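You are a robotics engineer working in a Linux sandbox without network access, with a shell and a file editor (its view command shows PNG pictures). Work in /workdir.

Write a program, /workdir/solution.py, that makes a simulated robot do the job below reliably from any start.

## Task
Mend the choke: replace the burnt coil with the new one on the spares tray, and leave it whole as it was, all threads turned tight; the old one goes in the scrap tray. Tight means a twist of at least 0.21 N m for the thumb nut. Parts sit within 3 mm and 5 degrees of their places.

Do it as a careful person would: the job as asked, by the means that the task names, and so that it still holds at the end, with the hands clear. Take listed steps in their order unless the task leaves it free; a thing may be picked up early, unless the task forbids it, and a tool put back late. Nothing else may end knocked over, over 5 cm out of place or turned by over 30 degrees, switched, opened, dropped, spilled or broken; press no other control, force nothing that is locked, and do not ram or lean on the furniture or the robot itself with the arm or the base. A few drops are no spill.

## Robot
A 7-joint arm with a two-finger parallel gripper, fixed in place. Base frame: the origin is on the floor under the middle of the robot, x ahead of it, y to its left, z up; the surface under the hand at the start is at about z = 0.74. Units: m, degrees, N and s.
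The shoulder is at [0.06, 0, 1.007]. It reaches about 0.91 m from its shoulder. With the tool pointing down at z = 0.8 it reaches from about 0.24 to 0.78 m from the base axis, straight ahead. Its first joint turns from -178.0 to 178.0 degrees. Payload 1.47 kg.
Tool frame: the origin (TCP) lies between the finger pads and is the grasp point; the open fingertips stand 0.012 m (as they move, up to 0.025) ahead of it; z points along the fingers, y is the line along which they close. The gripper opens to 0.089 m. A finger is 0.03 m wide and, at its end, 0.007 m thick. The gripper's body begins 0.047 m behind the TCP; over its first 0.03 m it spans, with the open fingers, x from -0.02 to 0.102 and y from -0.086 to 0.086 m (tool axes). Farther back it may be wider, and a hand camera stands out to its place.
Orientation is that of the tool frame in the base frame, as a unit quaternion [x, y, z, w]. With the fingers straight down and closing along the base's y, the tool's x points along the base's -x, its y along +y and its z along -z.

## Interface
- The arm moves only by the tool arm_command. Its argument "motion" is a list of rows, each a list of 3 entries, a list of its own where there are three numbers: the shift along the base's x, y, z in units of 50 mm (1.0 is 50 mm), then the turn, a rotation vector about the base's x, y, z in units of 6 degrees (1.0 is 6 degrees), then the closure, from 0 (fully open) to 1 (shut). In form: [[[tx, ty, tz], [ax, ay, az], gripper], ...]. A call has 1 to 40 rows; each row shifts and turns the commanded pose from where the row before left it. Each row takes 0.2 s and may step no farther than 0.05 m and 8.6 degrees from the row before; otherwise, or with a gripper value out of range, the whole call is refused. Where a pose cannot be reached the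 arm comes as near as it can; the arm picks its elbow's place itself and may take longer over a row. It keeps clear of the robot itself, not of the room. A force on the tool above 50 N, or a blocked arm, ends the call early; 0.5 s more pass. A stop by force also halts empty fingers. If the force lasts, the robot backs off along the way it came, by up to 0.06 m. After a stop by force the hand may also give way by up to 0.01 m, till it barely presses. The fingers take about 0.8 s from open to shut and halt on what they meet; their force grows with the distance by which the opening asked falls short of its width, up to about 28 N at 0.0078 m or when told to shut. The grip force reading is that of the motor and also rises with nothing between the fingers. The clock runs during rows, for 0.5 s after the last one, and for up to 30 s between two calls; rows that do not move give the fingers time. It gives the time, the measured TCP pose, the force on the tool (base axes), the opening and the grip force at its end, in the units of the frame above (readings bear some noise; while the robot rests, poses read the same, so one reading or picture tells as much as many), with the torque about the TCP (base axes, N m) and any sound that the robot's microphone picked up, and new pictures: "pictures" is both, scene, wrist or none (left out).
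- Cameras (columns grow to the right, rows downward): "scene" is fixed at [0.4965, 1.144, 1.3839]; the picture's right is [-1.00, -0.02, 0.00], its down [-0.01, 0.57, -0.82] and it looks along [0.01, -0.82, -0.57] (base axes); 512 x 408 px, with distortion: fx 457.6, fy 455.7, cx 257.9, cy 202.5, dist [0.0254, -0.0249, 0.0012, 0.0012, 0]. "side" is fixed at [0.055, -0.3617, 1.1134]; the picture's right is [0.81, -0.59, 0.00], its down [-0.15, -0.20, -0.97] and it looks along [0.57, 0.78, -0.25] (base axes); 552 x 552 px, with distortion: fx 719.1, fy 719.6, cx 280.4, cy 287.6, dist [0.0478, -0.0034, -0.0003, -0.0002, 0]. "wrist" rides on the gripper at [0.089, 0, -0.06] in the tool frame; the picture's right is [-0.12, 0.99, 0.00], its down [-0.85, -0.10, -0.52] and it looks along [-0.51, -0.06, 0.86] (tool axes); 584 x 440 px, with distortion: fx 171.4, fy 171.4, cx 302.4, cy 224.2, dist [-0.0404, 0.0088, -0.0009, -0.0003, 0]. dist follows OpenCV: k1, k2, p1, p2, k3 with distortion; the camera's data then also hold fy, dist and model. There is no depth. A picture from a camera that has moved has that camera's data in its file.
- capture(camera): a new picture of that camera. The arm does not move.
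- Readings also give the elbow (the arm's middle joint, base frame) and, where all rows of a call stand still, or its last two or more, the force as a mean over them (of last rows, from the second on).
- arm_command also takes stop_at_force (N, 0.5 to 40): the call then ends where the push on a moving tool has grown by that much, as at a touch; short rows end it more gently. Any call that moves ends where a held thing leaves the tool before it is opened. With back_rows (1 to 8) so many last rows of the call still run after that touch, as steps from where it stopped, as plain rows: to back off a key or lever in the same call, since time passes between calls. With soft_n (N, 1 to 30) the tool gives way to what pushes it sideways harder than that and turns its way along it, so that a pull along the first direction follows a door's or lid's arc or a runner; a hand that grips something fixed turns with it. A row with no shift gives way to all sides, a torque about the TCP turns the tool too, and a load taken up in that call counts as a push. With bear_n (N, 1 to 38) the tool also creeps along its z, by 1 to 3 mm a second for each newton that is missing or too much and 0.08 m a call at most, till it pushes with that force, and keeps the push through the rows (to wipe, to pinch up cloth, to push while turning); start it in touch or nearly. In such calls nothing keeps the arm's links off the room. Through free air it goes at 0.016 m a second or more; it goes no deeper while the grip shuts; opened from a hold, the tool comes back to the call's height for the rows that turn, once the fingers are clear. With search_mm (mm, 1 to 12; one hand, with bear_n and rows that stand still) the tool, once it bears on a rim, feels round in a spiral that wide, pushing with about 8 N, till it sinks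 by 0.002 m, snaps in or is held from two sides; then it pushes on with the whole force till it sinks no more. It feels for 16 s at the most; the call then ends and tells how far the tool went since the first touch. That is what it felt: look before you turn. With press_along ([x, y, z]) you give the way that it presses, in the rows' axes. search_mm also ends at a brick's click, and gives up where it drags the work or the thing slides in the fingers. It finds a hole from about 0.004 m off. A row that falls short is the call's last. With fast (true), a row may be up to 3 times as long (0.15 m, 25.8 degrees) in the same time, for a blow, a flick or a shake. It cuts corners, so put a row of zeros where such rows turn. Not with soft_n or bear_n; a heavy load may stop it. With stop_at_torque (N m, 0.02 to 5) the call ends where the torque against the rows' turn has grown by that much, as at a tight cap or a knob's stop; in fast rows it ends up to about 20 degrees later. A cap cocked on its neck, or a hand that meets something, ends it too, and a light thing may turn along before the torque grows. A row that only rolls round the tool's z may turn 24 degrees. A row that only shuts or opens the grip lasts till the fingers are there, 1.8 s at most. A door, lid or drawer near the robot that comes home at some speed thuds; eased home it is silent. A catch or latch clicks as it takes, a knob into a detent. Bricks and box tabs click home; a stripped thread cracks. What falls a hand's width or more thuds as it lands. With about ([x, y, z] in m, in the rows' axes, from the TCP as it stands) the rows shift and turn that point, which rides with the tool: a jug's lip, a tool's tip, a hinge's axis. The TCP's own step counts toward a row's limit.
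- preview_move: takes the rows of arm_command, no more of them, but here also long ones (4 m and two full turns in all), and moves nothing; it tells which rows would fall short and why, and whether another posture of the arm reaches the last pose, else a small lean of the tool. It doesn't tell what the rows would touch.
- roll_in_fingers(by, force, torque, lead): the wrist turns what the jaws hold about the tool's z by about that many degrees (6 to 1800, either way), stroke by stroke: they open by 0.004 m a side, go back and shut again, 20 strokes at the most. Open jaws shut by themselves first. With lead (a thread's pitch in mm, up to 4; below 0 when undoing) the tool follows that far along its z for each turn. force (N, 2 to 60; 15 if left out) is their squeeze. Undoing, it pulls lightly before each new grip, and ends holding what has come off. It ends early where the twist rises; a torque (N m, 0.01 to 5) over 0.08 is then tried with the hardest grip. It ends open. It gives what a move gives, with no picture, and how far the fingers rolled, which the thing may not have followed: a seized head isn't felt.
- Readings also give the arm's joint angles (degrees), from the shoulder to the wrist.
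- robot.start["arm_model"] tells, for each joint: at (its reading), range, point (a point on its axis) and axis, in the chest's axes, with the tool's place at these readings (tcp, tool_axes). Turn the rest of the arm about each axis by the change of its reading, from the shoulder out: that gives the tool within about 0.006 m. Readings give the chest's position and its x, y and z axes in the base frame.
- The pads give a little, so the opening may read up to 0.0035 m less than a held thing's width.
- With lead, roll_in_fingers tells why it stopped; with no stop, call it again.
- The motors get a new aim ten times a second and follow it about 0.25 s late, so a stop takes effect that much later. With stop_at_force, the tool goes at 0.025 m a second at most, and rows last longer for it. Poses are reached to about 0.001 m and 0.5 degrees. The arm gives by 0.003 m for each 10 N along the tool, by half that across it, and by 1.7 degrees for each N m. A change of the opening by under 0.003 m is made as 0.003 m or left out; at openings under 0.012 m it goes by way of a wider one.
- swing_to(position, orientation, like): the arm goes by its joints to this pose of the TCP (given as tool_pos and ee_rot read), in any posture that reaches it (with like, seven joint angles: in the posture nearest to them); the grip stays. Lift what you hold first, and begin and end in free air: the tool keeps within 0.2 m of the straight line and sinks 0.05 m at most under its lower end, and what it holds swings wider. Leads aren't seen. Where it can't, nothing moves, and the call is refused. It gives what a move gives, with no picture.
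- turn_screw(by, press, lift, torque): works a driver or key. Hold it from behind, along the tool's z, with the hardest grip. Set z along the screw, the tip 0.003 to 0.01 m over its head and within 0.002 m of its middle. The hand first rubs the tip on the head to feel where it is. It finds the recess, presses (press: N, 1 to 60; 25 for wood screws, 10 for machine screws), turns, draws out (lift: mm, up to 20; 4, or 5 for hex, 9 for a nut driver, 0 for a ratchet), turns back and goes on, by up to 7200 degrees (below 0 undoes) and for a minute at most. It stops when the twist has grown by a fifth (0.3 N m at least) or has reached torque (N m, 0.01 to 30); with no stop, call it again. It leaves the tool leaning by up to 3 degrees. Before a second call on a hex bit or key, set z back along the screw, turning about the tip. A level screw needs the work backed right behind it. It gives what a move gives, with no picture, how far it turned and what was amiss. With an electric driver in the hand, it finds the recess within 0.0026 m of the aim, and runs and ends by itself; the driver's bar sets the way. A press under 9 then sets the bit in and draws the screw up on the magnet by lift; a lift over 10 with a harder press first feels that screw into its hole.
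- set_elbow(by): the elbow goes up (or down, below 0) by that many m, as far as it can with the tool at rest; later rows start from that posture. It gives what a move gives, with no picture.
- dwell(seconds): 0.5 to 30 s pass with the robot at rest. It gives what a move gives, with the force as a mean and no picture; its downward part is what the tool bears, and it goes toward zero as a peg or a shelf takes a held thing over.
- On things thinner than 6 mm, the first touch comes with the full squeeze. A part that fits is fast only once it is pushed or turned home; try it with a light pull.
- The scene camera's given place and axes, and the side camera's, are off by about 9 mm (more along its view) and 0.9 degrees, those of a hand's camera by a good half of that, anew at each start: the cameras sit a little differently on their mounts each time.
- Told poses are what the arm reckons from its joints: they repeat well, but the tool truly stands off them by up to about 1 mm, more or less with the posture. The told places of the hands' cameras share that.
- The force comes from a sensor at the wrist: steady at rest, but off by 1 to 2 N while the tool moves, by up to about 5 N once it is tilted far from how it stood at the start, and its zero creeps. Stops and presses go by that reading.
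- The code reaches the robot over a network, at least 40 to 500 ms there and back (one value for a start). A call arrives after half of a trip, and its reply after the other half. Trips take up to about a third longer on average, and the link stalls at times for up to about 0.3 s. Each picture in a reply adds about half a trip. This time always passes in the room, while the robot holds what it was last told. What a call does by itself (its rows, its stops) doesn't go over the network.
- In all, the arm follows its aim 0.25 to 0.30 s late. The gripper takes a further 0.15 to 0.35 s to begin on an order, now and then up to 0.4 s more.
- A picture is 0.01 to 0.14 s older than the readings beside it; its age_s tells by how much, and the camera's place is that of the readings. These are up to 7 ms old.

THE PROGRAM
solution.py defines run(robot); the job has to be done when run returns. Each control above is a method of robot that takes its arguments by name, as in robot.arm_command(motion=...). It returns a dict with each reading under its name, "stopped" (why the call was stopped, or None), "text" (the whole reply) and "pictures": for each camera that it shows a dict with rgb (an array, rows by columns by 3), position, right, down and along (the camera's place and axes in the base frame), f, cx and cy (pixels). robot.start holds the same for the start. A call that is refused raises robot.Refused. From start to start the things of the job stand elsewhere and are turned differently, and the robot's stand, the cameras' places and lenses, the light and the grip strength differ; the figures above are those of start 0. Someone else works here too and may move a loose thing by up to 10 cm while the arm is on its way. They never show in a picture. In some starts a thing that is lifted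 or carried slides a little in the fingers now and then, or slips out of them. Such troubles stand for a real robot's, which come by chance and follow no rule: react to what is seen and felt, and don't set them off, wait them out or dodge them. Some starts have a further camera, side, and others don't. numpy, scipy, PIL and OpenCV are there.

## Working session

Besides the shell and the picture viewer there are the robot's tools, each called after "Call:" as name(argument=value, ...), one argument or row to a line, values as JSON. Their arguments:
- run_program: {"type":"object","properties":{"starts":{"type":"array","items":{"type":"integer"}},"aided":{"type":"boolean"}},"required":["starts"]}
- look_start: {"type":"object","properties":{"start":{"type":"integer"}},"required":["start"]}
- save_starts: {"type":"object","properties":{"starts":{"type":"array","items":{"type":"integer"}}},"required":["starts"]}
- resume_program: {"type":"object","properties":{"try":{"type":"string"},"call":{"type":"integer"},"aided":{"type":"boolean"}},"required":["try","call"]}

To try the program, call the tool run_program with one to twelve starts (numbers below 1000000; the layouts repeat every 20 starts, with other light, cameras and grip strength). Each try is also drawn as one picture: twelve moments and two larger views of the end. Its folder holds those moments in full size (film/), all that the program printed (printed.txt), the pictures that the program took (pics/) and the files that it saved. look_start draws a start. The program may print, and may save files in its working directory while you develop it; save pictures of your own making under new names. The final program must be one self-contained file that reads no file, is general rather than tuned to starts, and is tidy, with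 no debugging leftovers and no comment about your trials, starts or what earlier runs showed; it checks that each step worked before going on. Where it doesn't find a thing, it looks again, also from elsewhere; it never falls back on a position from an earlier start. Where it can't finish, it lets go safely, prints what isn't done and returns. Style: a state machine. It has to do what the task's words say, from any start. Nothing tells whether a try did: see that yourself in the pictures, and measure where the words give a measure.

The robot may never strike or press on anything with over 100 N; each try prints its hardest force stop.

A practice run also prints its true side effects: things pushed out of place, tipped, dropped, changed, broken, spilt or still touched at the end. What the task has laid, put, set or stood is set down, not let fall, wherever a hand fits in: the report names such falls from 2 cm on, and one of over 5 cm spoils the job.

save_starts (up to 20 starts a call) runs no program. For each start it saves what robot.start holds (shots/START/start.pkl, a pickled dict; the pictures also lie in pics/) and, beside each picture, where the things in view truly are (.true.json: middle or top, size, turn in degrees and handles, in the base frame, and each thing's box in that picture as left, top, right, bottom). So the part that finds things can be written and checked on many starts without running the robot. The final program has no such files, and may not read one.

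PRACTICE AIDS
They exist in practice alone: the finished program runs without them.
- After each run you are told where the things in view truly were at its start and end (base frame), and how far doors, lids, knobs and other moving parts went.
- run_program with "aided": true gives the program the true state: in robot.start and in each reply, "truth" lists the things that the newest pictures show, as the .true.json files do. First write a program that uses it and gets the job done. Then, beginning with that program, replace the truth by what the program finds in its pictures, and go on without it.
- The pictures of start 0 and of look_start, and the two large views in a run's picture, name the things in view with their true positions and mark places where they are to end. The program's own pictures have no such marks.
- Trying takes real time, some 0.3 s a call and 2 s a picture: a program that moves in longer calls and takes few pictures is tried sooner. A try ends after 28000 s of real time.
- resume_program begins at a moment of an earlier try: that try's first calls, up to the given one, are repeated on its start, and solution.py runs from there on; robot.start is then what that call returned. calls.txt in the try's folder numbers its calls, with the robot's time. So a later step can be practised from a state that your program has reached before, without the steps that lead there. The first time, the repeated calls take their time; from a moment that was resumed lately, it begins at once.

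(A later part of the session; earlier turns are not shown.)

View /workdir/view/a.png

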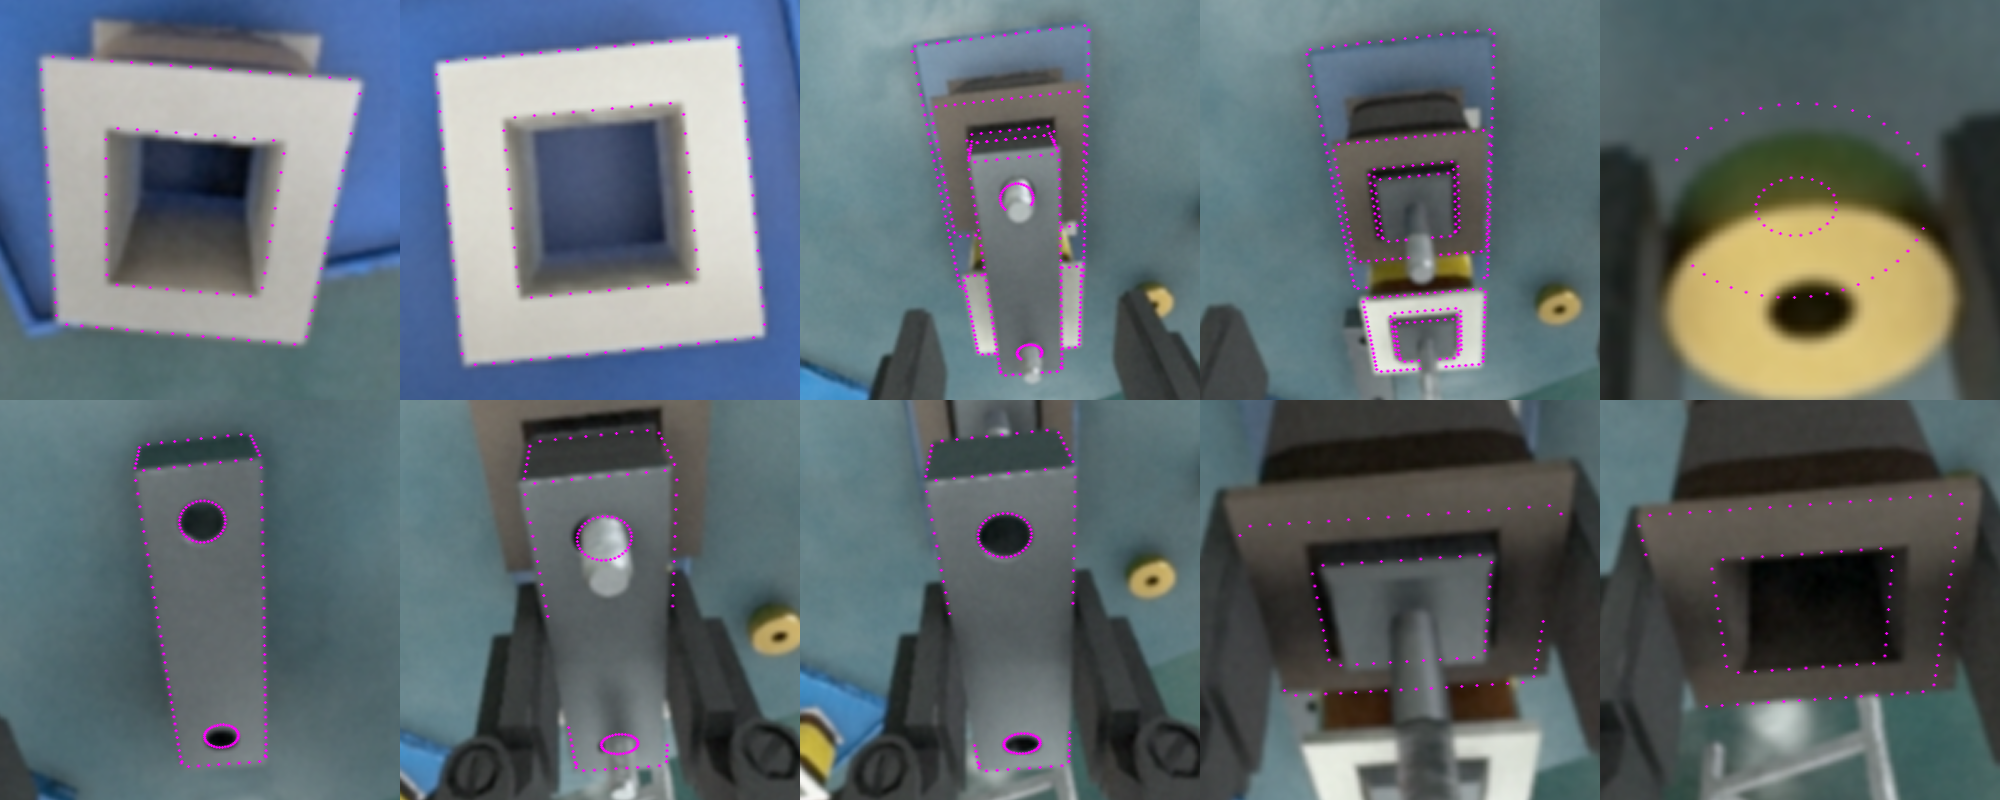

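```bash
cd /workdir && ls && ls src dev && cat src/10_model.py
```

```text
dev
pics
runs
shots
solution.py
src
start0
view
dev:
base.py
cal12.pkl
e1.py
e2.py
e3.py
e4.py
e5.py
e6.py
e7.py
e8.py
g1.py
log.py
pr.sh
t1.py
t2.py
t3.py
t4.py
t5.py
t6.py
truth.py
vis.py

src:
10_model.py
20_vision.py
30_arm.py
"""Mend the choke: swap its burnt coil for the spare one.

Things are found by their colours and then measured by fitting their edges to
the hand camera's pictures. A state machine takes the choke apart and builds
it up again, and checks every step by sight and by feel.
"""
from dataclasses import dataclass, field, replace
from enum import Enum, auto

import cv2
import numpy as np
from scipy import ndimage
from scipy.spatial.transform import Rotation

MM = 0.001
UP = np.array([0.0, 0.0, 1.0])

# The choke's proportions in mm; its true size is measured as one scale factor.
LEGS = GOOD_LEG, BURNT_LEG = -35.0, 35.0
PLATE_TOP, COIL_SEAT, YOKE_SEAT, NUT_SEAT, STUD_TOP = 8.0, 30.0, 82.0, 100.0, 112.0
COIL_WIDTH, COIL_HEIGHT = 50.0, 48.0
YOKE_WIDTH, YOKE_HEIGHT = 26.0, 18.0
NUT_WIDTH, NUT_HEIGHT = 28.0, 15.0
TRAY_FLOOR = 4.0


# ---------------------------------------------------------------- geometry

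def turn(rotvec):
    """Rotation matrix of a rotation vector in degrees."""
    return cv2.Rodrigues(np.radians(np.asarray(rotvec, float)))[0]


def turn_z(angle):
    return turn(UP * angle)


def rotvec_of(matrix):
    return Rotation.from_matrix(matrix).as_rotvec(degrees=True)


def wrap(angle, period=360.0):
    return (angle + period / 2) % period - period / 2


def length(vector):
    return np.linalg.norm(vector, axis=-1)


def bearing(vector):
    return np.degrees(np.arctan2(vector[1], vector[0]))


def at_height(point, z):
    return np.array([point[0], point[1], z])


def ramp(value, low, high):
    return np.clip((value - low) / (high - low), 0.0, 1.0)


def square_grid(middle, radius, step):
    """Level grid of points round the middle, indexed by x and then y."""
    ticks = np.arange(-radius, radius + step / 2, step)
    return middle + np.stack(np.meshgrid(ticks, ticks, [0.0], indexing="ij"), axis=-1)[:, :, 0]


def segment(start, end, step=3.0):
    """Samples of a straight edge; a row is a point and its tangent."""
    start, end = np.array(start, float), np.array(end, float)
    span = length(end - start)
    tangent = (end - start) / span
    along = np.linspace(2.0, span - 2.0, max(2, int(span / step)))
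    return np.hstack([start + along[:, None] * tangent, np.tile(tangent, (len(along), 1))])


def corners(half_x, half_y, z, x=0.0):
    return [(x + a * half_x, b * half_y, z) for a, b in ((1, 1), (-1, 1), (-1, -1), (1, -1))]


def rectangle(half_x, half_y, z, x=0.0, step=3.0):
    points = corners(half_x, half_y, z, x)
    return np.vstack([segment(points[i - 1], points[i], step) for i in range(4)])


def uprights(half_x, half_y, low, high, x=0.0):
    ends = zip(corners(half_x, half_y, low, x), corners(half_x, half_y, high, x))
    return np.vstack([segment(a, b) for a, b in ends])


def circle(radius, z, x=0.0, count=24):
    angle = np.linspace(0, 2 * np.pi, count, endpoint=False)
    cos, sin, zero = np.cos(angle), np.sin(angle), np.zeros(count)
    return np.column_stack([x + radius * cos, radius * sin, z + zero, -sin, cos, zero])


def box(half_x, half_y, low, high, x=0.0, y=0.0):
    """A solid as a row: its middle, its half sizes and whether it is round."""
    return [x, y, (low + high) / 2, half_x, half_y, (high - low) / 2, False]


def cylinder(radius, low, high, x=0.0):
    return box(radius, radius, low, high, x)[:6] + [True]


# ---------------------------------------------------------------- models

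class Shape:
    """A thing's model, in mm from the middle of its foot.

    edges are fitted exactly, loose_edges belong to parts with some play.
    patches are (colour, samples) pairs; the first one leads the search.
    """

    def __init__(self, solids, edges=(), patches=(), symmetry=360.0, loose_edges=()):
        self.solids = np.vstack(solids).astype(float)
        self.edges = np.vstack([np.zeros((0, 6)), *edges])
        self.loose_edges = np.vstack([np.zeros((0, 6)), *loose_edges])
        self.patches = list(patches)
        self.symmetry = symmetry

    def shifted(self, x, z):
        by = np.array([x, 0, z, 0, 0, 0, 0])
        return Shape(self.solids + by, self.edges + by[:6],
                     [(colour, samples + by[:6]) for colour, samples in self.patches])

    def hides(self, points, eye):
        """Which of the points the shape hides from the eye."""
        half = self.solids[:, 3:6] - 0.3
        offset = points[:, None] - self.solids[:, :3]
        ray = (eye - points + 1e-9)[:, None]
        middle, reach = -offset / ray, half / np.abs(ray)
        enter, leave = (middle - reach).max(axis=2), (middle + reach).min(axis=2)
        offset, ray = offset[..., :2], ray[..., :2]
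        nearest = -(offset * ray).sum(axis=2) / length(ray) ** 2
        miss = length(offset + nearest[..., None] * ray)
        chord = np.sqrt(np.maximum(half[:, 0] ** 2 - miss ** 2, 0)) / length(ray)
        chord = np.where(self.solids[:, 6] > 0, chord, np.inf)
        enter, leave = np.maximum(enter, nearest - chord), np.minimum(leave, nearest + chord)
        return np.any(np.maximum(enter, 0) < np.minimum(leave, 1), axis=1)

    def distance(self, points):
        """Signed distance of the points from the nearest of the solids' boxes."""
        outside = np.abs(points[..., None, :] - self.solids[:, :3]) - self.solids[:, 3:6]
        return (length(np.maximum(outside, 0)) + np.minimum(outside.max(axis=-1), 0)).min(axis=-1)


def level_patch(colour, samples):
    """A colour that is expected at the samples; a row becomes a point and its normal."""
    return colour, np.hstack([samples[:, :3], np.tile(UP, (len(samples), 1))])


def upright_patch(colour, samples):
    return colour, np.hstack([samples[:, :3], np.cross(samples[:, 3:], UP)])


def coil_shape(flange, tape):
    half, bore, top = COIL_WIDTH / 2, 14.8, COIL_HEIGHT
    band = np.vstack([rectangle(23.5, 23.5, z, step=11) for z in (19, 29)])
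    return Shape(
        solids=[box(half, half, 0, 2), box(23, 23, 2, top - 2), box(half, half, top - 2, top)],
        edges=[rectangle(half, half, top), rectangle(bore, bore, top)],
        patches=[level_patch(flange, rectangle(20, 20, top, step=9)), upright_patch(tape, band),
                 level_patch("not white", rectangle(8, 8, top, step=6))],
        symmetry=90.0)


def tray_shape(colour, half, height):
    rim = half - 2
    return Shape(
        solids=[box(half, half, 0, TRAY_FLOOR)]
        + [box(2, half, 0, height, x=x) for x in (-rim, rim)]
        + [box(half, 2, 0, height, y=y) for y in (-rim, rim)],
        patches=[level_patch(colour, rectangle(half - 10, half - 10, height, step=12)),
                 level_patch("not " + colour, rectangle(half + 12, half + 12, height / 2, step=12))],
        symmetry=90.0)


def leaflet_shape():
    """A card that leans back from the middle of its front edge."""
    def strip(colour, left, right):
        return level_patch(colour, segment((left, 6, 8), (right, 6, 8), step=10))

    return Shape(
        solids=[box(215, 97 * (1 - share), 0, 270 * share, y=100 + 97 * share)
                for share in np.linspace(0.05, 0.95, 10)],
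        patches=[strip("white", -30, 30), strip("white", -190, 190),
                 strip("white", -210, -150), strip("not white", -280, -220),
                 strip("white", 150, 210), strip("not white", 220, 280),
                 level_patch("bench", segment((-190, -15, 0), (190, -15, 0), step=30))])


def choke_shape(mounted):
    """The core with the given (shape, x, z) parts on it; the burnt coil's leg is at +x."""
    parts = [(shape is NUT, shape.shifted(x, z))
             for shape, x, z in sorted(mounted, key=lambda item: (-item[2], item[1]))]
    patches = [patch for _, part in parts for patch in part.patches
               if patch[0] not in ("hole", "not white")]
    return Shape(
        solids=[CORE.solids] + [part.solids for _, part in parts],
        edges=[CORE.edges] + [part.edges for firm, part in parts if firm],
        loose_edges=[part.edges for firm, part in parts if not firm],
        patches=patches + CORE.patches)


GOOD_COIL = coil_shape("white", "yellow")
BURNT_COIL = coil_shape("dull", "dull")
SCRAP_TRAY = tray_shape("red", 68, 28)
SPARES_TRAY = tray_shape("deep blue", 64, 10)
LEAFLET = leaflet_shape()

NUT = Shape(
    solids=[cylinder(NUT_WIDTH / 2, 5, NUT_HEIGHT), cylinder(9, 0, 5)],
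    edges=[circle(NUT_WIDTH / 2, NUT_HEIGHT, count=48), circle(4.2, NUT_HEIGHT)],
    patches=[level_patch("brass", circle(9.5, NUT_HEIGHT, count=10))],
    symmetry=0.0)

YOKE = Shape(
    solids=[box(48, YOKE_WIDTH / 2, 0, YOKE_HEIGHT)],
    edges=[rectangle(48, YOKE_WIDTH / 2, z) for z in (0, YOKE_HEIGHT)]
    + [uprights(48, YOKE_WIDTH / 2, 0, YOKE_HEIGHT)]
    + [circle(5, YOKE_HEIGHT, x, 36) for x in LEGS],
    patches=[level_patch("hole", circle(2, YOKE_HEIGHT, x, 5)) for x in LEGS]
    + [level_patch("steel", rectangle(20, 7, YOKE_HEIGHT, step=8))],
    symmetry=180.0)

CORE = Shape(
    solids=[box(75, 42, 0, PLATE_TOP), box(48, 13, PLATE_TOP, COIL_SEAT)]
    + [box(13, 13, COIL_SEAT, YOKE_SEAT, x) for x in LEGS]
    + [cylinder(4, YOKE_SEAT, STUD_TOP, x) for x in LEGS],
    edges=[rectangle(75, 42, PLATE_TOP, step=5)]
    + [rectangle(13, 13, YOKE_SEAT, x) for x in LEGS]
    + [uprights(13, 13, COIL_SEAT, YOKE_SEAT, x) for x in LEGS],
    patches=[level_patch("blue", rectangle(70, 37, PLATE_TOP, step=14)),
             level_patch("bench", rectangle(92, 58, 0, step=25))])


@dataclass(frozen=True)
class Body:
    """A shape at a place in the base frame."""
    shape: Shape
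    position: np.ndarray
    axes: np.ndarray = field(default_factory=lambda: np.eye(3))
    scale: float = 1.0

    @property
    def yaw(self):
        return bearing(self.axes[:, 0])

    @property
    def tilt(self):
        return np.degrees(np.arccos(np.clip(self.axes[2, 2], -1, 1)))

    def to_world(self, points):
        return self.position + np.asarray(points) @ self.axes.T * (self.scale * MM)

    def to_local(self, points):
        return (points - self.position) @ self.axes / (self.scale * MM)

    def changed(self, by):
        """Shifted (mm), turned (degrees) and grown (per cent) by seven numbers."""
        return Body(self.shape, self.position + by[:3] * MM, turn(by[3:6]) @ self.axes,
                    self.scale * (1 + by[6] / 100))

    def footprint(self):
        x, y, _, half_x, half_y = self.shape.solids[0, :5]
        return self.to_world(np.add(corners(half_x, half_y, 0), (x, y, 0)))

    def hides(self, points, eye):
        return self.shape.hides(self.to_local(points), self.to_local(eye))

    def distance(self, points):
        return self.shape.distance(self.to_local(points)) * self.scale * MM


def tip_ahead(opening):
    """How far the fingertips stand ahead of the TCP; the fingers swing on links."""
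    return np.sqrt(0.055 ** 2 - (opening / 2 - 0.009) ** 2) - 0.030


def hand_body(position, axes, opening):
    """What of the hand can stand in its own camera's view."""
    half, tip = opening / 2 / MM, tip_ahead(opening) / MM
    solids = [box(30, 50, -150, -44)]
    for side in (-1, 1):
        solids += [box(17, 5.5, tip - 48, tip + 2, y=side * (half + 3.5)),
                   box(12, 8, tip - 60, tip - 8, y=side * (half + 8)),
                   box(20, 26, -90, tip - 44, y=side * (half + 22))]
    return Body(Shape(solids), position, axes)
```

```bash
cd /workdir && cat src/20_vision.py
```

```text
# ---------------------------------------------------------------- vision

def white_of(picture):
    """The colour in which this camera shows white things."""
    pixels = np.asarray(picture["rgb"], np.float32).reshape(-1, 3)
    pixels = pixels[pixels.max(axis=1) < 250]
    darkest = pixels.min(axis=1)
    return np.median(pixels[darkest >= np.percentile(darkest, 98)], axis=0)


class View:
    """A picture with its camera.

    mount corrects the camera's told place: a shift (mm) and a turn (degrees)
    in its own axes. blockers are bodies that may hide what is looked for.
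    """

    def __init__(self, picture, white, mount=np.zeros(6), blockers=()):
        self.rgb = cv2.GaussianBlur(np.asarray(picture["rgb"], np.float32) / white, (0, 0), 0.7)
        self.colours = colour_maps(self.rgb)
        self.told_eye = np.asarray(picture["position"], float)
        self.told_axes = np.column_stack([picture[key] for key in ("right", "down", "along")])
        self.focus = np.array([picture["f"], picture.get("fy", picture["f"])])
        self.centre = np.array([picture["cx"], picture["cy"]])
        self.distortion = picture.get("dist", np.zeros(5))
        self.mount = mount
        self.blockers = list(blockers)

    @property
    def eye(self):
        return self.told_eye + self.told_axes @ self.mount[:3] * MM

    def project(self, points, mount=None):
        """Pixels of the points; far outside the picture if they are out of the lens's field."""
        mount = self.mount if mount is None else mount
        seen = ((points - self.told_eye) @ self.told_axes - mount[:3] * MM) @ turn(mount[3:])
        depth = np.maximum(seen[..., 2], 1e-4)
        x, y = seen[..., 0] / depth, seen[..., 1] / depth
        k1, k2, p1, p2, k3 = self.distortion
        r2 = x * x + y * y
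        radial = 1 + r2 * (k1 + r2 * (k2 + r2 * k3))
        bent = np.stack([x * radial + 2 * p1 * x * y + p2 * (r2 + 2 * x * x),
                         y * radial + 2 * p2 * x * y + p1 * (r2 + 2 * y * y)], axis=-1)
        return np.where((r2 < 4.0)[..., None], bent * self.focus + self.centre, -1000.0)

    def contains(self, pixels):
        rows, columns = self.rgb.shape[:2]
        return np.all((pixels > 2) & (pixels < (columns - 3, rows - 3)), axis=-1)

    def unhidden(self, points, *bodies):
        hidden = np.zeros(len(points), bool)
        for body in (*bodies, *self.blockers):
            hidden |= body.hides(points, self.eye)
        return ~hidden

    def sees(self, points, *bodies):
        return self.contains(self.project(points)) & self.unhidden(points, *bodies)


def sample(image, pixels):
    """The image's values at a two-dimensional array of pixels."""
    return cv2.remap(image, pixels.astype(np.float32), None, cv2.INTER_LINEAR,
                     borderMode=cv2.BORDER_REPLICATE)


def colour_maps(rgb):
    """How much each pixel looks like each of the job's materials, from 0 to 1."""
    red, green, blue = np.moveaxis(rgb, 2, 0)
    brightest, darkest = rgb.max(axis=2) + 0.04, rgb.min(axis=2)
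    coolness = (np.maximum(green, blue) - red) / brightest
    yellow = (ramp((np.minimum(red, green) - blue) / brightest, 0.15, 0.3)
              * ramp(red / (green + 0.01), 0.8, 0.95) * ramp(green / (red + 0.01), 0.62, 0.75))
    is_red = ramp((red - np.maximum(green, blue)) / brightest, 0.33, 0.48)
    plain = (1 - yellow) * (1 - is_red)
    grey = (1 - ramp(coolness, 0.14, 0.3)) * plain
    white = grey * ramp(darkest, 0.35, 0.62) * ramp(darkest / brightest, 0.6, 0.75)
    around = cv2.morphologyEx(brightest, cv2.MORPH_CLOSE, np.ones((31, 31), np.uint8))
    maps = {
        "yellow": yellow,
        "brass": np.maximum(yellow, 0.8 * ramp(darkest, 0.85, 1.02)),
        "red": is_red,
        "white": white,
        "dull": grey * (1 - ramp(darkest, 0.4, 0.7)),
        "steel": grey,
        "hole": ramp(1 - brightest / around, 0.2, 0.5) * plain,
        "bench": ramp(coolness, 0.02, 0.14),
        "blue": ramp(coolness, 0.03, 0.15) * ramp((blue - green) / brightest, 0.0, 0.15),
        "deep blue": ramp(coolness, 0.4, 0.55) * ramp((blue - green) / brightest, 0.2, 0.33),
    }
    return {**maps, **{"not " + colour: 1 - share for colour, share in maps.items()}}


def colour_match(view, body, changes=np.zeros((1, 7))):
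    """How well the picture's colours agree with the body, for each small change of it."""
    colours, samples = zip(*body.shape.patches)
    patch = np.repeat(np.arange(len(samples)), [len(s) for s in samples])
    points, normals = np.hsplit(np.vstack(samples), 2)
    points, normals = body.to_world(points), normals @ body.axes.T
    facing = ((view.eye - points) * normals).sum(axis=1) > 0.33 * length(view.eye - points)
    visible = facing & view.unhidden(points, body)
    arms, by = points[visible] - body.position, changes[:, None]
    arms = (arms + np.cross(np.radians(by[..., 3:6]), arms)) * (1 + by[..., 6:] / 100)
    pixels = view.project(body.position + by[..., :3] * MM + arms)
    agreement = np.full((len(colours), len(changes)), 0.5)
    for index, colour in enumerate(colours):
        own = pixels[:, patch[visible] == index]
        if own.shape[1] >= 3:
            values = sample(view.colours[colour], own)
            agreement[index] = np.where(view.contains(own), values, 0.4).mean(axis=1)
    return np.exp(np.log(0.05 + 0.95 * agreement).mean(axis=0))


def search(view, body, radius, step, yaw_range=180.0):
    """Places near the body, at its height, where the colours match it: (score, body), best first."""
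    colour, samples = body.shape.patches[0]
    anchor = samples[:, :3].mean(axis=0)
    grid = square_grid(at_height(body.position, body.to_world(anchor)[2]), radius + 0.04, step)
    pixels = view.project(grid)
    seen = sample(view.colours[colour], pixels) * view.contains(pixels)
    spread = 1 + 2 * round(length(samples[:, :3] - anchor).max() * MM / step)
    spots = grid[ndimage.uniform_filter(seen, spread) > 0.25]
    cell_size = 0.3 * (view.eye[2] - body.position[2])
    cells = np.unique(np.round(spots / cell_size), axis=0, return_inverse=True)[1].ravel()
    yaw_range = min(yaw_range, body.shape.symmetry / 2)
    found = []
    for cell in np.unique(cells):
        middle = spots[cells == cell].mean(axis=0)
        shifts = np.pad((spots[cells == cell] - middle) / MM, ((0, 0), (0, 4)))
        for yaw in np.linspace(-yaw_range, yaw_range, 1 + 2 * round(yaw_range / 10)):
            trial = replace(body, axes=turn_z(yaw) @ body.axes)
            trial = replace(trial, position=trial.position + middle - trial.to_world(anchor))
            scores = colour_match(view, trial, shifts)
            found.append((scores.max(), trial.changed(shifts[scores.argmax()])))
    return best_apart([(score, trial) for score, trial in found
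                       if score > 0.35 and length(trial.position - body.position) < radius], 0.02)


def best_apart(found, gap):
    """The best few of the (score, body) pairs that lie at least the gap apart."""
    kept = []
    for score, body in sorted(found, key=lambda item: -item[0]):
        if len(kept) < 4 and all(length(body.position - b.position) > gap for _, b in kept):
            kept.append((score, body))
    return kept


def refine(views, body, freedom):
    """Moves the body to where its colours match best."""
    draws = np.random.default_rng(0).normal(size=(200, 7)) * freedom
    for share in (0.6, 0.4, 0.3, 0.2):
        scores = sum(colour_match(view, body, share * draws) for view in views)
        body = body.changed(share * draws[np.argsort(-scores)[:8]].mean(axis=0))
    return body


def spot(views, body, radius, step=0.007):
    """Rough places of the body in pictures taken from afar, the likeliest first."""
    found = []
    for view in views:
        for _, trial in search(view, body, radius, step):
            trial = refine(views, trial, (2 * step / MM, 2 * step / MM, 0, 0, 0, 6, 3))
            scores = [colour_match(other, trial)[0] for other in views]
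            if max(scores) > 0.6:
                found.append((np.mean(scores), trial))
    return [trial for _, trial in best_apart(found, 0.04)]


@dataclass
class Matches:
    """Edge samples of a body, each with the picture's edge that was found beside it."""
    view: View
    points: np.ndarray
    pixels: np.ndarray
    normals: np.ndarray
    weights: np.ndarray

    def misses(self, body, mount=None):
        pixels = self.view.project(body.to_world(self.points), mount)
        return ((pixels - self.pixels) * self.normals).sum(axis=1)


def match_edges(view, body, reach):
    """Looks across each visible edge of the body, up to reach pixels, for a step in colour."""
    edges = np.vstack([body.shape.edges, body.shape.loose_edges])
    trust = np.where(np.arange(len(edges)) < len(body.shape.edges), 1.0, min(1.0, 0.03 * reach ** 2))
    visible = view.sees(body.to_world(edges[:, :3]), body)
    edges, trust = edges[visible], trust[visible]
    pixels = view.project(body.to_world(edges[:, :3]))
    if not len(edges):
        return Matches(view, edges[:, :3], pixels, pixels, trust)
    tangents = view.project(body.to_world(edges[:, :3] + 0.1 * edges[:, 3:])) - pixels
    tangents /= length(tangents)[:, None] + 1e-12
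    normals = tangents[:, ::-1] * (1, -1)
    offsets = np.arange(-reach - 1, reach + 1.01, 0.5)
    across = pixels[:, None] + offsets[:, None] * normals[:, None]
    profile = np.mean([sample(view.rgb, across + k * tangents[:, None]) for k in (-1, 0, 1)], axis=0)
    profile = np.sqrt(profile + 0.05)
    slope = length(profile[:, 2:] - profile[:, :-2])
    before, here, after = slope[:, :-2], slope[:, 1:-1], slope[:, 2:]
    offsets = offsets[2:-2]
    appeal = np.sqrt(here) * (here >= before) * (here > after) * np.exp(-(offsets / reach) ** 2)
    best = np.arange(len(edges)), appeal.argmax(axis=1)
    bend = np.minimum(before[best] - 2 * here[best] + after[best], -1e-6)
    offset = offsets[best[1]] + np.clip(0.25 * (before[best] - after[best]) / bend, -0.5, 0.5)
    weights = trust * ramp(here[best], 0.006, 0.028) * (appeal[best] > 0)
    return Matches(view, edges[:, :3], pixels + offset[:, None] * normals, normals, weights)


def least_squares(misses, weights, start, freedom, tolerance):
    """Robust Gauss-Newton; freedom is how far each value may be expected to lie from zero."""
    values, freedom = np.array(start, float), np.array(freedom, float)
    free = np.flatnonzero(freedom)
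    for _ in range(4):
        now = misses(values)
        slopes = np.column_stack([(misses(values + 0.01 * np.eye(len(values))[i]) - now) / 0.01
                                  for i in free])
        weighted = slopes.T * (weights / (1 + (now / tolerance) ** 2) ** 2)
        prior = 1 / freedom[free] ** 2
        values[free] -= np.linalg.solve(weighted @ slopes + np.diag(prior),
                                        weighted @ now + prior * values[free])
    return values


def fit(views, body, freedom, reaches=(5, 4, 3, 2, 2)):
    """Moves the body until its edges lie on those in the pictures."""
    change = np.zeros(7)
    for reach in reaches:
        matches = [match_edges(view, body.changed(change), reach) for view in views]
        change = least_squares(
            lambda by: np.concatenate([m.misses(body.changed(by)) for m in matches]),
            np.concatenate([m.weights for m in matches]), change, freedom, 0.6 * reach)
    return body.changed(change)


def edge_support(view, body):
    """The share of the body's visible edges that the picture bears out."""
    matches = match_edges(view, body, 2)
    if len(matches.points) < 20:
        return 0.0
    return float(np.mean((np.abs(matches.misses(body)) < 1.2) & (matches.weights > 0)))


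def locate(view, body, radius, freedom, yaw_range=180.0):
    """The body as the picture shows it within radius of its place, or None."""
    results = []
    for _, trial in search(view, body, radius, 0.003, yaw_range):
        trial = fit([view], refine([view], trial, freedom), freedom)
        colours, edges = colour_match(view, trial)[0], edge_support(view, trial)
        if colours > 0.55 and edges > 0.65:
            results.append((colours * edges, trial))
    return max(results, key=lambda item: item[0])[1] if results else None


def calibrate(sightings, yoke_top=None):
    """The choke and the camera's mount from (view, body) pairs taken from all sides.

    yoke_top is the height at which the yoke was felt, if it has been.
    """
    first = sightings[0][1]
    matches = [match_edges(view, body, 2) for view, body in sightings]

    def choke_of(values):
        body = first.changed(values[:7])
        rise = 0.0 if yoke_top is None else yoke_top - body.to_world((0, 0, NUT_SEAT))[2]
        return replace(body, position=body.position + rise * UP)

    freedom = (30, 30, 30, 0, 0, 10, 10) + (4, 4, 4, 0.3, 0.3, 0.3)
    values = np.zeros(13)
    for tolerance in (40, 10, 3, 1, 1, 1):
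        values = least_squares(
            lambda v: np.concatenate([m.misses(choke_of(v), v[7:]) for m in matches]),
            np.concatenate([m.weights for m in matches]), values, freedom, tolerance)
        for view, _ in sightings:
            view.mount = values[7:]
        if tolerance <= 3:
            matches = [match_edges(view, choke_of(values), 2) for view, _ in sightings]
    return choke_of(values), values[7:]


def bench_top(views, things):
    """The stretch of the bench from its front edge to the things on it, as a slab."""
    feet = np.vstack([thing.footprint() for thing in things])
    middle, radius, step = feet.mean(axis=0), 0.7, 0.005
    grid = square_grid(middle, radius, step)
    plans = []
    for view in views:
        plan = np.log(sample(view.rgb, view.project(grid)) + 0.08)
        plan[~view.sees(grid.reshape(-1, 3)).reshape(grid.shape[:2])] = np.nan
        plans.append(plan)
    edges = []
    for angle in np.arange(0.0, 360.0, 0.5):
        axes = turn_z(angle)
        low, high = ((feet - middle) @ axes).min(axis=0), ((feet - middle) @ axes).max(axis=0)
        depths = np.arange(high[0] - 0.02, -middle @ axes[:, 0] - 0.1, step)
        if len(depths) < 10:
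            continue
        lines = np.stack(np.meshgrid(depths, np.linspace(low[1], high[1], 40)), axis=-1)
        cells = (lines @ axes[:2, :2].T + radius) / step
        tones = np.vstack([sample(plan, cells[..., ::-1]) for plan in plans])
        jumps = ramp(length(tones[:, 2:] - tones[:, :-2]), 0.1, 0.3)
        scores = np.nansum(jumps, axis=0) / (np.isfinite(jumps).sum(axis=0) + 20)
        edges.append((scores.max(), angle, low, (depths[scores.argmax() + 1], high[1], 0.0)))
    score, angle, low, high = max(edges, key=lambda edge: edge[0], default=(0, 0, 0, 0))
    if score < 0.45:
        return None
    half = (high - low) / 2 / MM
    return Body(Shape([box(half[0], half[1], -30, 0)]),
                middle + turn_z(angle) @ (low + high) / 2, turn_z(angle))
```

```bash
cd /workdir && cat src/30_arm.py && cat dev/log.py && cat dev/g1.py && cat dev/vis.py
```

```text
# ---------------------------------------------------------------- arm

SHOULDER = np.array([0.06, 0.0, 1.007])
WIDEST = 0.0888
MAX_ROLL = 152.0
STILL = [0.0, 0.0, 0.0]


class Trouble(Exception):
    """A step did not work."""


@dataclass(frozen=True)
class Pose:
    """A place of the TCP.

    heading is the bearing of the hand's camera side; tilt leans the fingers that way.
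    """
    position: np.ndarray
    heading: float
    tilt: float = 0.0

    @property
    def axes(self):
        return turn_z(self.heading) @ turn((0, -self.tilt, 0)) @ np.diag([1, -1, -1])

    @property
    def roll(self):
        """About the angle of the arm's last joint."""
        return wrap(bearing(self.position - SHOULDER) - self.heading)

    @property
    def stretch(self):
        """How far the wrist is from the shoulder."""
        along = self.axes[:, 2]
        flange = self.position - 0.247 * along - SHOULDER
        return np.hypot(flange @ along, length(np.cross(flange, along)) - 0.076)

    @property
    def reachable(self):
        return 0.3 < self.stretch < 0.635 and abs(self.roll) <= MAX_ROLL

    def shifted(self, by):
        return replace(self, position=self.position + by)


def pose_with_roll(position, roll, tilt=0.0):
    return Pose(position, bearing(position - SHOULDER) - roll, tilt)


class Arm:
    """Moves the robot and keeps its newest readings."""

    def __init__(self, robot):
        self.robot = robot
        self.closure = 0.0
        self.mount = np.zeros(6)
        self.white = white_of(robot.start["pictures"]["wrist"])
        self.read(robot.start)

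    def read(self, reply):
        self.reply = reply
        self.position = np.array(reply["tool_pos"])
        self.axes = Rotation.from_quat(reply["ee_rot"]).as_matrix()
        self.force = np.array(reply.get("mean force", reply["wrist_force"]))
        self.twist = reply["moment"][2]
        self.opening = reply["grip_width"]

    @property
    def pose(self):
        heading = bearing(self.axes[:, 1]) + 90
        return Pose(self.position, heading, np.degrees(np.arcsin(self.axes[2, 0])))

    @property
    def roll(self):
        joint = self.reply["joint angles"][6]
        return joint + wrap(self.pose.roll - joint)

    def look(self):
        picture = self.robot.capture(camera="wrist")["pictures"]["wrist"]
        hand = hand_body(self.position, self.axes, self.opening)
        return View(picture, self.white, self.mount, [hand])

    def rows(self, shift, rotvec=STILL, step=0.04, turn_step=8.0):
        count = int(max(1, np.ceil(length(shift) / step), np.ceil(length(rotvec) / turn_step)))
        return [[(np.array(shift) / count / 0.05).tolist(),
                 (np.array(rotvec) / count / 6).tolist(), self.closure]] * count

    def send(self, rows, **guards):
        """Runs the rows; gives the reason if they were stopped."""
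        for first in range(0, len(rows), 40):
            self.read(self.robot.arm_command(motion=rows[first:first + 40], **guards))
            if self.reply["stopped"]:
                return self.reply["stopped"]
        return None

    def move(self, goal, step=0.02, **guards):
        """Straight to a pose close by."""
        rotvec = rotvec_of(goal.axes @ self.axes.T)
        return self.send(self.rows(goal.position - self.position, rotvec, step, 4.0), **guards)

    def travel(self, goal, height):
        """To any pose, crossing the bench at no less than the height and never winding up the wrist."""
        start, roll = self.pose, self.roll
        first, last = (at_height(p.position, max(p.position[2], height)) for p in (start, goal))
        count = int(max(length(last - first) / 0.03, abs(goal.roll - roll) / 6,
                        abs(goal.tilt - start.tilt) / 4)) + 1
        way = [replace(start, position=first)]
        for share in np.linspace(0, 1, count + 1)[1:]:
            position = first + share * (last - first)
            outward = at_height(position - SHOULDER, 0)
            position += outward * max(0.0, 0.28 / length(outward) - 1)
            way.append(pose_with_roll(position, roll + share * (goal.roll - roll),
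                                      start.tilt + share * (goal.tilt - start.tilt)))
        rows, before = [], self
        for pose in way + [goal]:
            rows += self.rows(pose.position - before.position, rotvec_of(pose.axes @ before.axes.T))
            before = pose
        stop = self.send(rows)
        if stop:
            raise Trouble(f"the arm was stopped on its way ({stop})")


# ------------------------------------------------ DEV ONLY
import pickle as _pk, time as _time, traceback as _tb
np.set_printoptions(precision=4, suppress=True, linewidth=220)
class _Rec:
    def __init__(s, robot):
        s._r = robot; s.Refused = robot.Refused; s.start = robot.start; s.n = 0; s.tag = 'start'
        s.last = robot.start; s.log = [dict(robot.start, tag='start', n=0)]; s.quiet = False
    def __getattr__(s, name):
        f = getattr(s._r, name)
        def g(**k):
            o = f(**k); s.n += 1
            if 'tool_pos' in o:
                s.last = o
                R = Rotation.from_quat(o['ee_rot']).as_matrix()
                kk = {a: b for a, b in k.items() if a != 'motion'}
                print(f"  #{s.n} t{o['clock']} {name[:3]}{len(k.get('motion', []))} {kk or ''} p{o['tool_pos']} h{wrap(bearing(R[:, 1]) + 90):.1f} t{np.degrees(np.arcsin(R[2, 0])):.1f},{np.degrees(np.arcsin(R[2, 1])):.1f} j7 {o['joint angles'][6]} F{o.get('mean force', o['wrist_force'])} M{o['moment']} w{o['grip_width']} g{o['gripper_force']} {str(o['stopped'] or '')[:70]}", *[f'{a}={o[a]}' for a in o if 'sound' in a or 'heard' in a or 'since' in a])
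            if o.get('pictures'):
                d = {a: s.last[a] for a in ('tool_pos', 'ee_rot', 'grip_width', 'clock', 'joint angles')}
                d.update(o); d['tag'] = s.tag; d['n'] = s.n
                print(f'  #{s.n} picture {len(s.log)}'); s.log.append(d)
            return o
        return g
    def save(s): _pk.dump(s.log, open('log.pkl', 'wb'))
def things(o, name):
    t = o.get('truth') or []
    t = t['things'] if isinstance(t, dict) and 'things' in t else t
    return [x for x in t if x['name'] == name and 'centre' in x]
def run(robot):
    robot=_Rec(robot)
    try:
        arm=Arm(robot)
        c=things(robot.start,'choke core')[0]; n=[x for x in things(robot.start,'coil') if length(np.subtract(x['centre'],c['centre']))>.1][0]
        C=np.array(c['centre']); N=np.array(n['centre']); tz=c['foot_top_z'][0]
        az=bearing(C-SHOULDER)
        for d in (-35,0,25):
            robot.tag='sweep'
            arm.travel(pose_with_roll(at_height(SHOULDER+turn_z(az+d)[:,0]*.48,1.08),0,30),1.05); arm.look()
        robot.tag='mid'
        p=pose_with_roll(at_height(C,tz+.23),0); arm.travel(p.shifted(-.04*p.axes[:,0]),tz+.2); arm.look()
        for r in (-135,-45,45,135):
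            robot.tag='cal'
            p=pose_with_roll(at_height(C,tz+.165),r); arm.travel(p.shifted(-.035*p.axes[:,0]),tz+.165); arm.look()
        robot.tag='touch'
        h=min((c['yaw']+k*180 for k in (0,1)),key=lambda h:abs(Pose(C,h).roll))
        arm.closure=.8
        arm.travel(Pose(at_height(C,tz+.165),h),tz+.165); arm.look()
        top=things(robot.start,'yoke bar')[0]['foot_top_z'][1]
        arm.move(Pose(at_height(C,top+.033),h),.01,stop_at_force=5); arm.send(arm.rows(STILL)*3); arm.look()
        arm.move(Pose(at_height(C,top+.015),h),.0007,stop_at_force=3); arm.send(arm.rows(STILL)*3); arm.look()
        print('TOUCH',arm.position[2]-tip_ahead(arm.opening)-top,arm.force)
        arm.move(Pose(at_height(C,tz+.2),h)); arm.closure=0
        az=bearing(N-SHOULDER); h=az+wrap(n['yaw']-az,90)
        for t in range(0,70,5):
            if Pose(N+UP*.015,h,t).reachable: break
        print('tilt',t,Pose(N+UP*.015,h,t).stretch)
        for up,back,hh in ((.13,.08,az),(.07,.04,h)):
            robot.tag='spare'
            p=Pose(N+UP*up-back*turn_z(hh)[:,0],hh,t); arm.travel(p,tz+.2 if up>.1 else 0); arm.look(); print(arm.reply['joint angles'],arm.reply['elbow'],arm.position-p.position)
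        robot.capture(camera='scene')
        print(robot.preview_move(motion=arm.rows(N+UP*.015-arm.position,step=.01))['text'])
    except Exception: _tb.print_exc(); print(_tb.format_exc())
    finally: robot.save()
import sys,pickle,glob,time,types
sys.path.insert(0,'/workdir/dev')
_m=types.ModuleType('sol'); sys.modules['sol']=_m
exec(compile(''.join(open(f).read() for f in sorted(glob.glob('/workdir/src/*.py'))),'sol','exec'),_m.__dict__)
from sol import *
np.set_printoptions(precision=4,suppress=True,linewidth=200)
WHOLE=choke_shape([(NUT,-35,100),(NUT,35,100),(YOKE,0,82),(GOOD_COIL,-35,30),(BURNT_COIL,35,30)])
def wview(o,mount=np.zeros(6)):
    return View(o['pictures']['wrist'],o['white'],mount,[hand_body(np.array(o['tool_pos']),Rotation.from_quat(o['ee_rot']).as_matrix(),o['grip_width'])])
def draw(view,bodies,size=400,margin=12,text=None,gamma=.8):
    if not isinstance(bodies,list): bodies=[bodies]
    P=[]
    for b in bodies:
        e=np.vstack([b.shape.edges,b.shape.loose_edges])
        if not len(e): e=np.vstack([p for c,p in b.shape.patches])
        w=b.to_world(e[:,:3]); P.append(view.project(w[view.sees(w,b)]))
    P=np.vstack(P)
    if not len(P): P=np.array([[0,0],[500,400.]])
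    c=(P.min(0)+P.max(0))/2; h=(P.max(0)-P.min(0)).max()/2+margin; k=size/2/h
    M=np.array([[k,0,size/2-k*c[0]],[0,k,size/2-k*c[1]]])
    im=cv2.warpAffine(np.clip(view.rgb[...,::-1]**gamma*230,0,255).astype(np.uint8),M,(size,size),flags=cv2.INTER_CUBIC)
    for p in P: cv2.circle(im,tuple(np.round((p*k+M[:,2])*16).astype(int).tolist()),14,(255,0,255),-1,cv2.LINE_AA,4)
    if text: cv2.putText(im,text,(3,16),0,.5,(0,255,255),1)
    return im
def sheet(ims,n,path='/workdir/view/a.png'):
    ims=list(ims)+[ims[0]*0]*(-len(ims)%n)
    cv2.imwrite(path,np.vstack([np.hstack(ims[i:i+n]) for i in range(0,len(ims),n)]))

def logs(run,s):
    L=pickle.load(open(f'/workdir/runs/{run:03d}_start{s}/log.pkl','rb')); w=white_of(L[0]['pictures']['wrist'])
    for o in L: o['white']=w
    return L
def things(o,name):
    t=o.get('truth') or []
    t=t['things'] if isinstance(t,dict) and 'things' in t else t
    return [x for x in t if x['name']==name and 'centre' in x]
def true_choke(o):
    c=things(o,'choke core')[0]; b=things(o,'burnt coil')[0]
    yaw=c['yaw']+180*(abs(wrap(bearing(np.subtract(b['centre'],c['centre']))-c['yaw']))>90)
    sc=(c['size'][0]+c['size'][1]+c['size'][2])/(.15+.084+.112)
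    return Body(WHOLE,at_height(c['centre'],(c['foot_top_z'][0]+c['centre'][2]-.056*sc+c['foot_top_z'][1]-.112*sc)/3),turn_z(yaw),sc)
S12=(1,3,5,6,7,9,12,14,15,17,18,19)
def parts_score(v,b):
    out=[]
    for c,p in b.shape.patches:
        w=b.to_world(p[:,:3]); w=w[v.sees(w,b)]
        out.append('%s:%s'%(c,'%.2f'%sample(v.colours[c],v.project(w)[None]).mean() if len(w)>2 else '-'))
    return ' '.join(out)
def why(v,b,r,F,yr=180,n=2):
    R=[]
    for sc,t in search(v,b,r,.003,yr)[:n]:
        t2=refine([v],t,F); t3=fit([v],t2,F); R.append(t3)
        print('   cand %.2f'%sc,((t3.position-b.position)*1000).round(),'yaw %.0f %.0f %.0f sc %.3f'%(t.yaw,t2.yaw,t3.yaw,t3.scale/b.scale),'col %.2f edge %.2f'%(colour_match(v,t3)[0],edge_support(v,t3)),parts_score(v,t3))
    if not R: print('   no cand',parts_score(v,b))
    return R[0] if R else b
```

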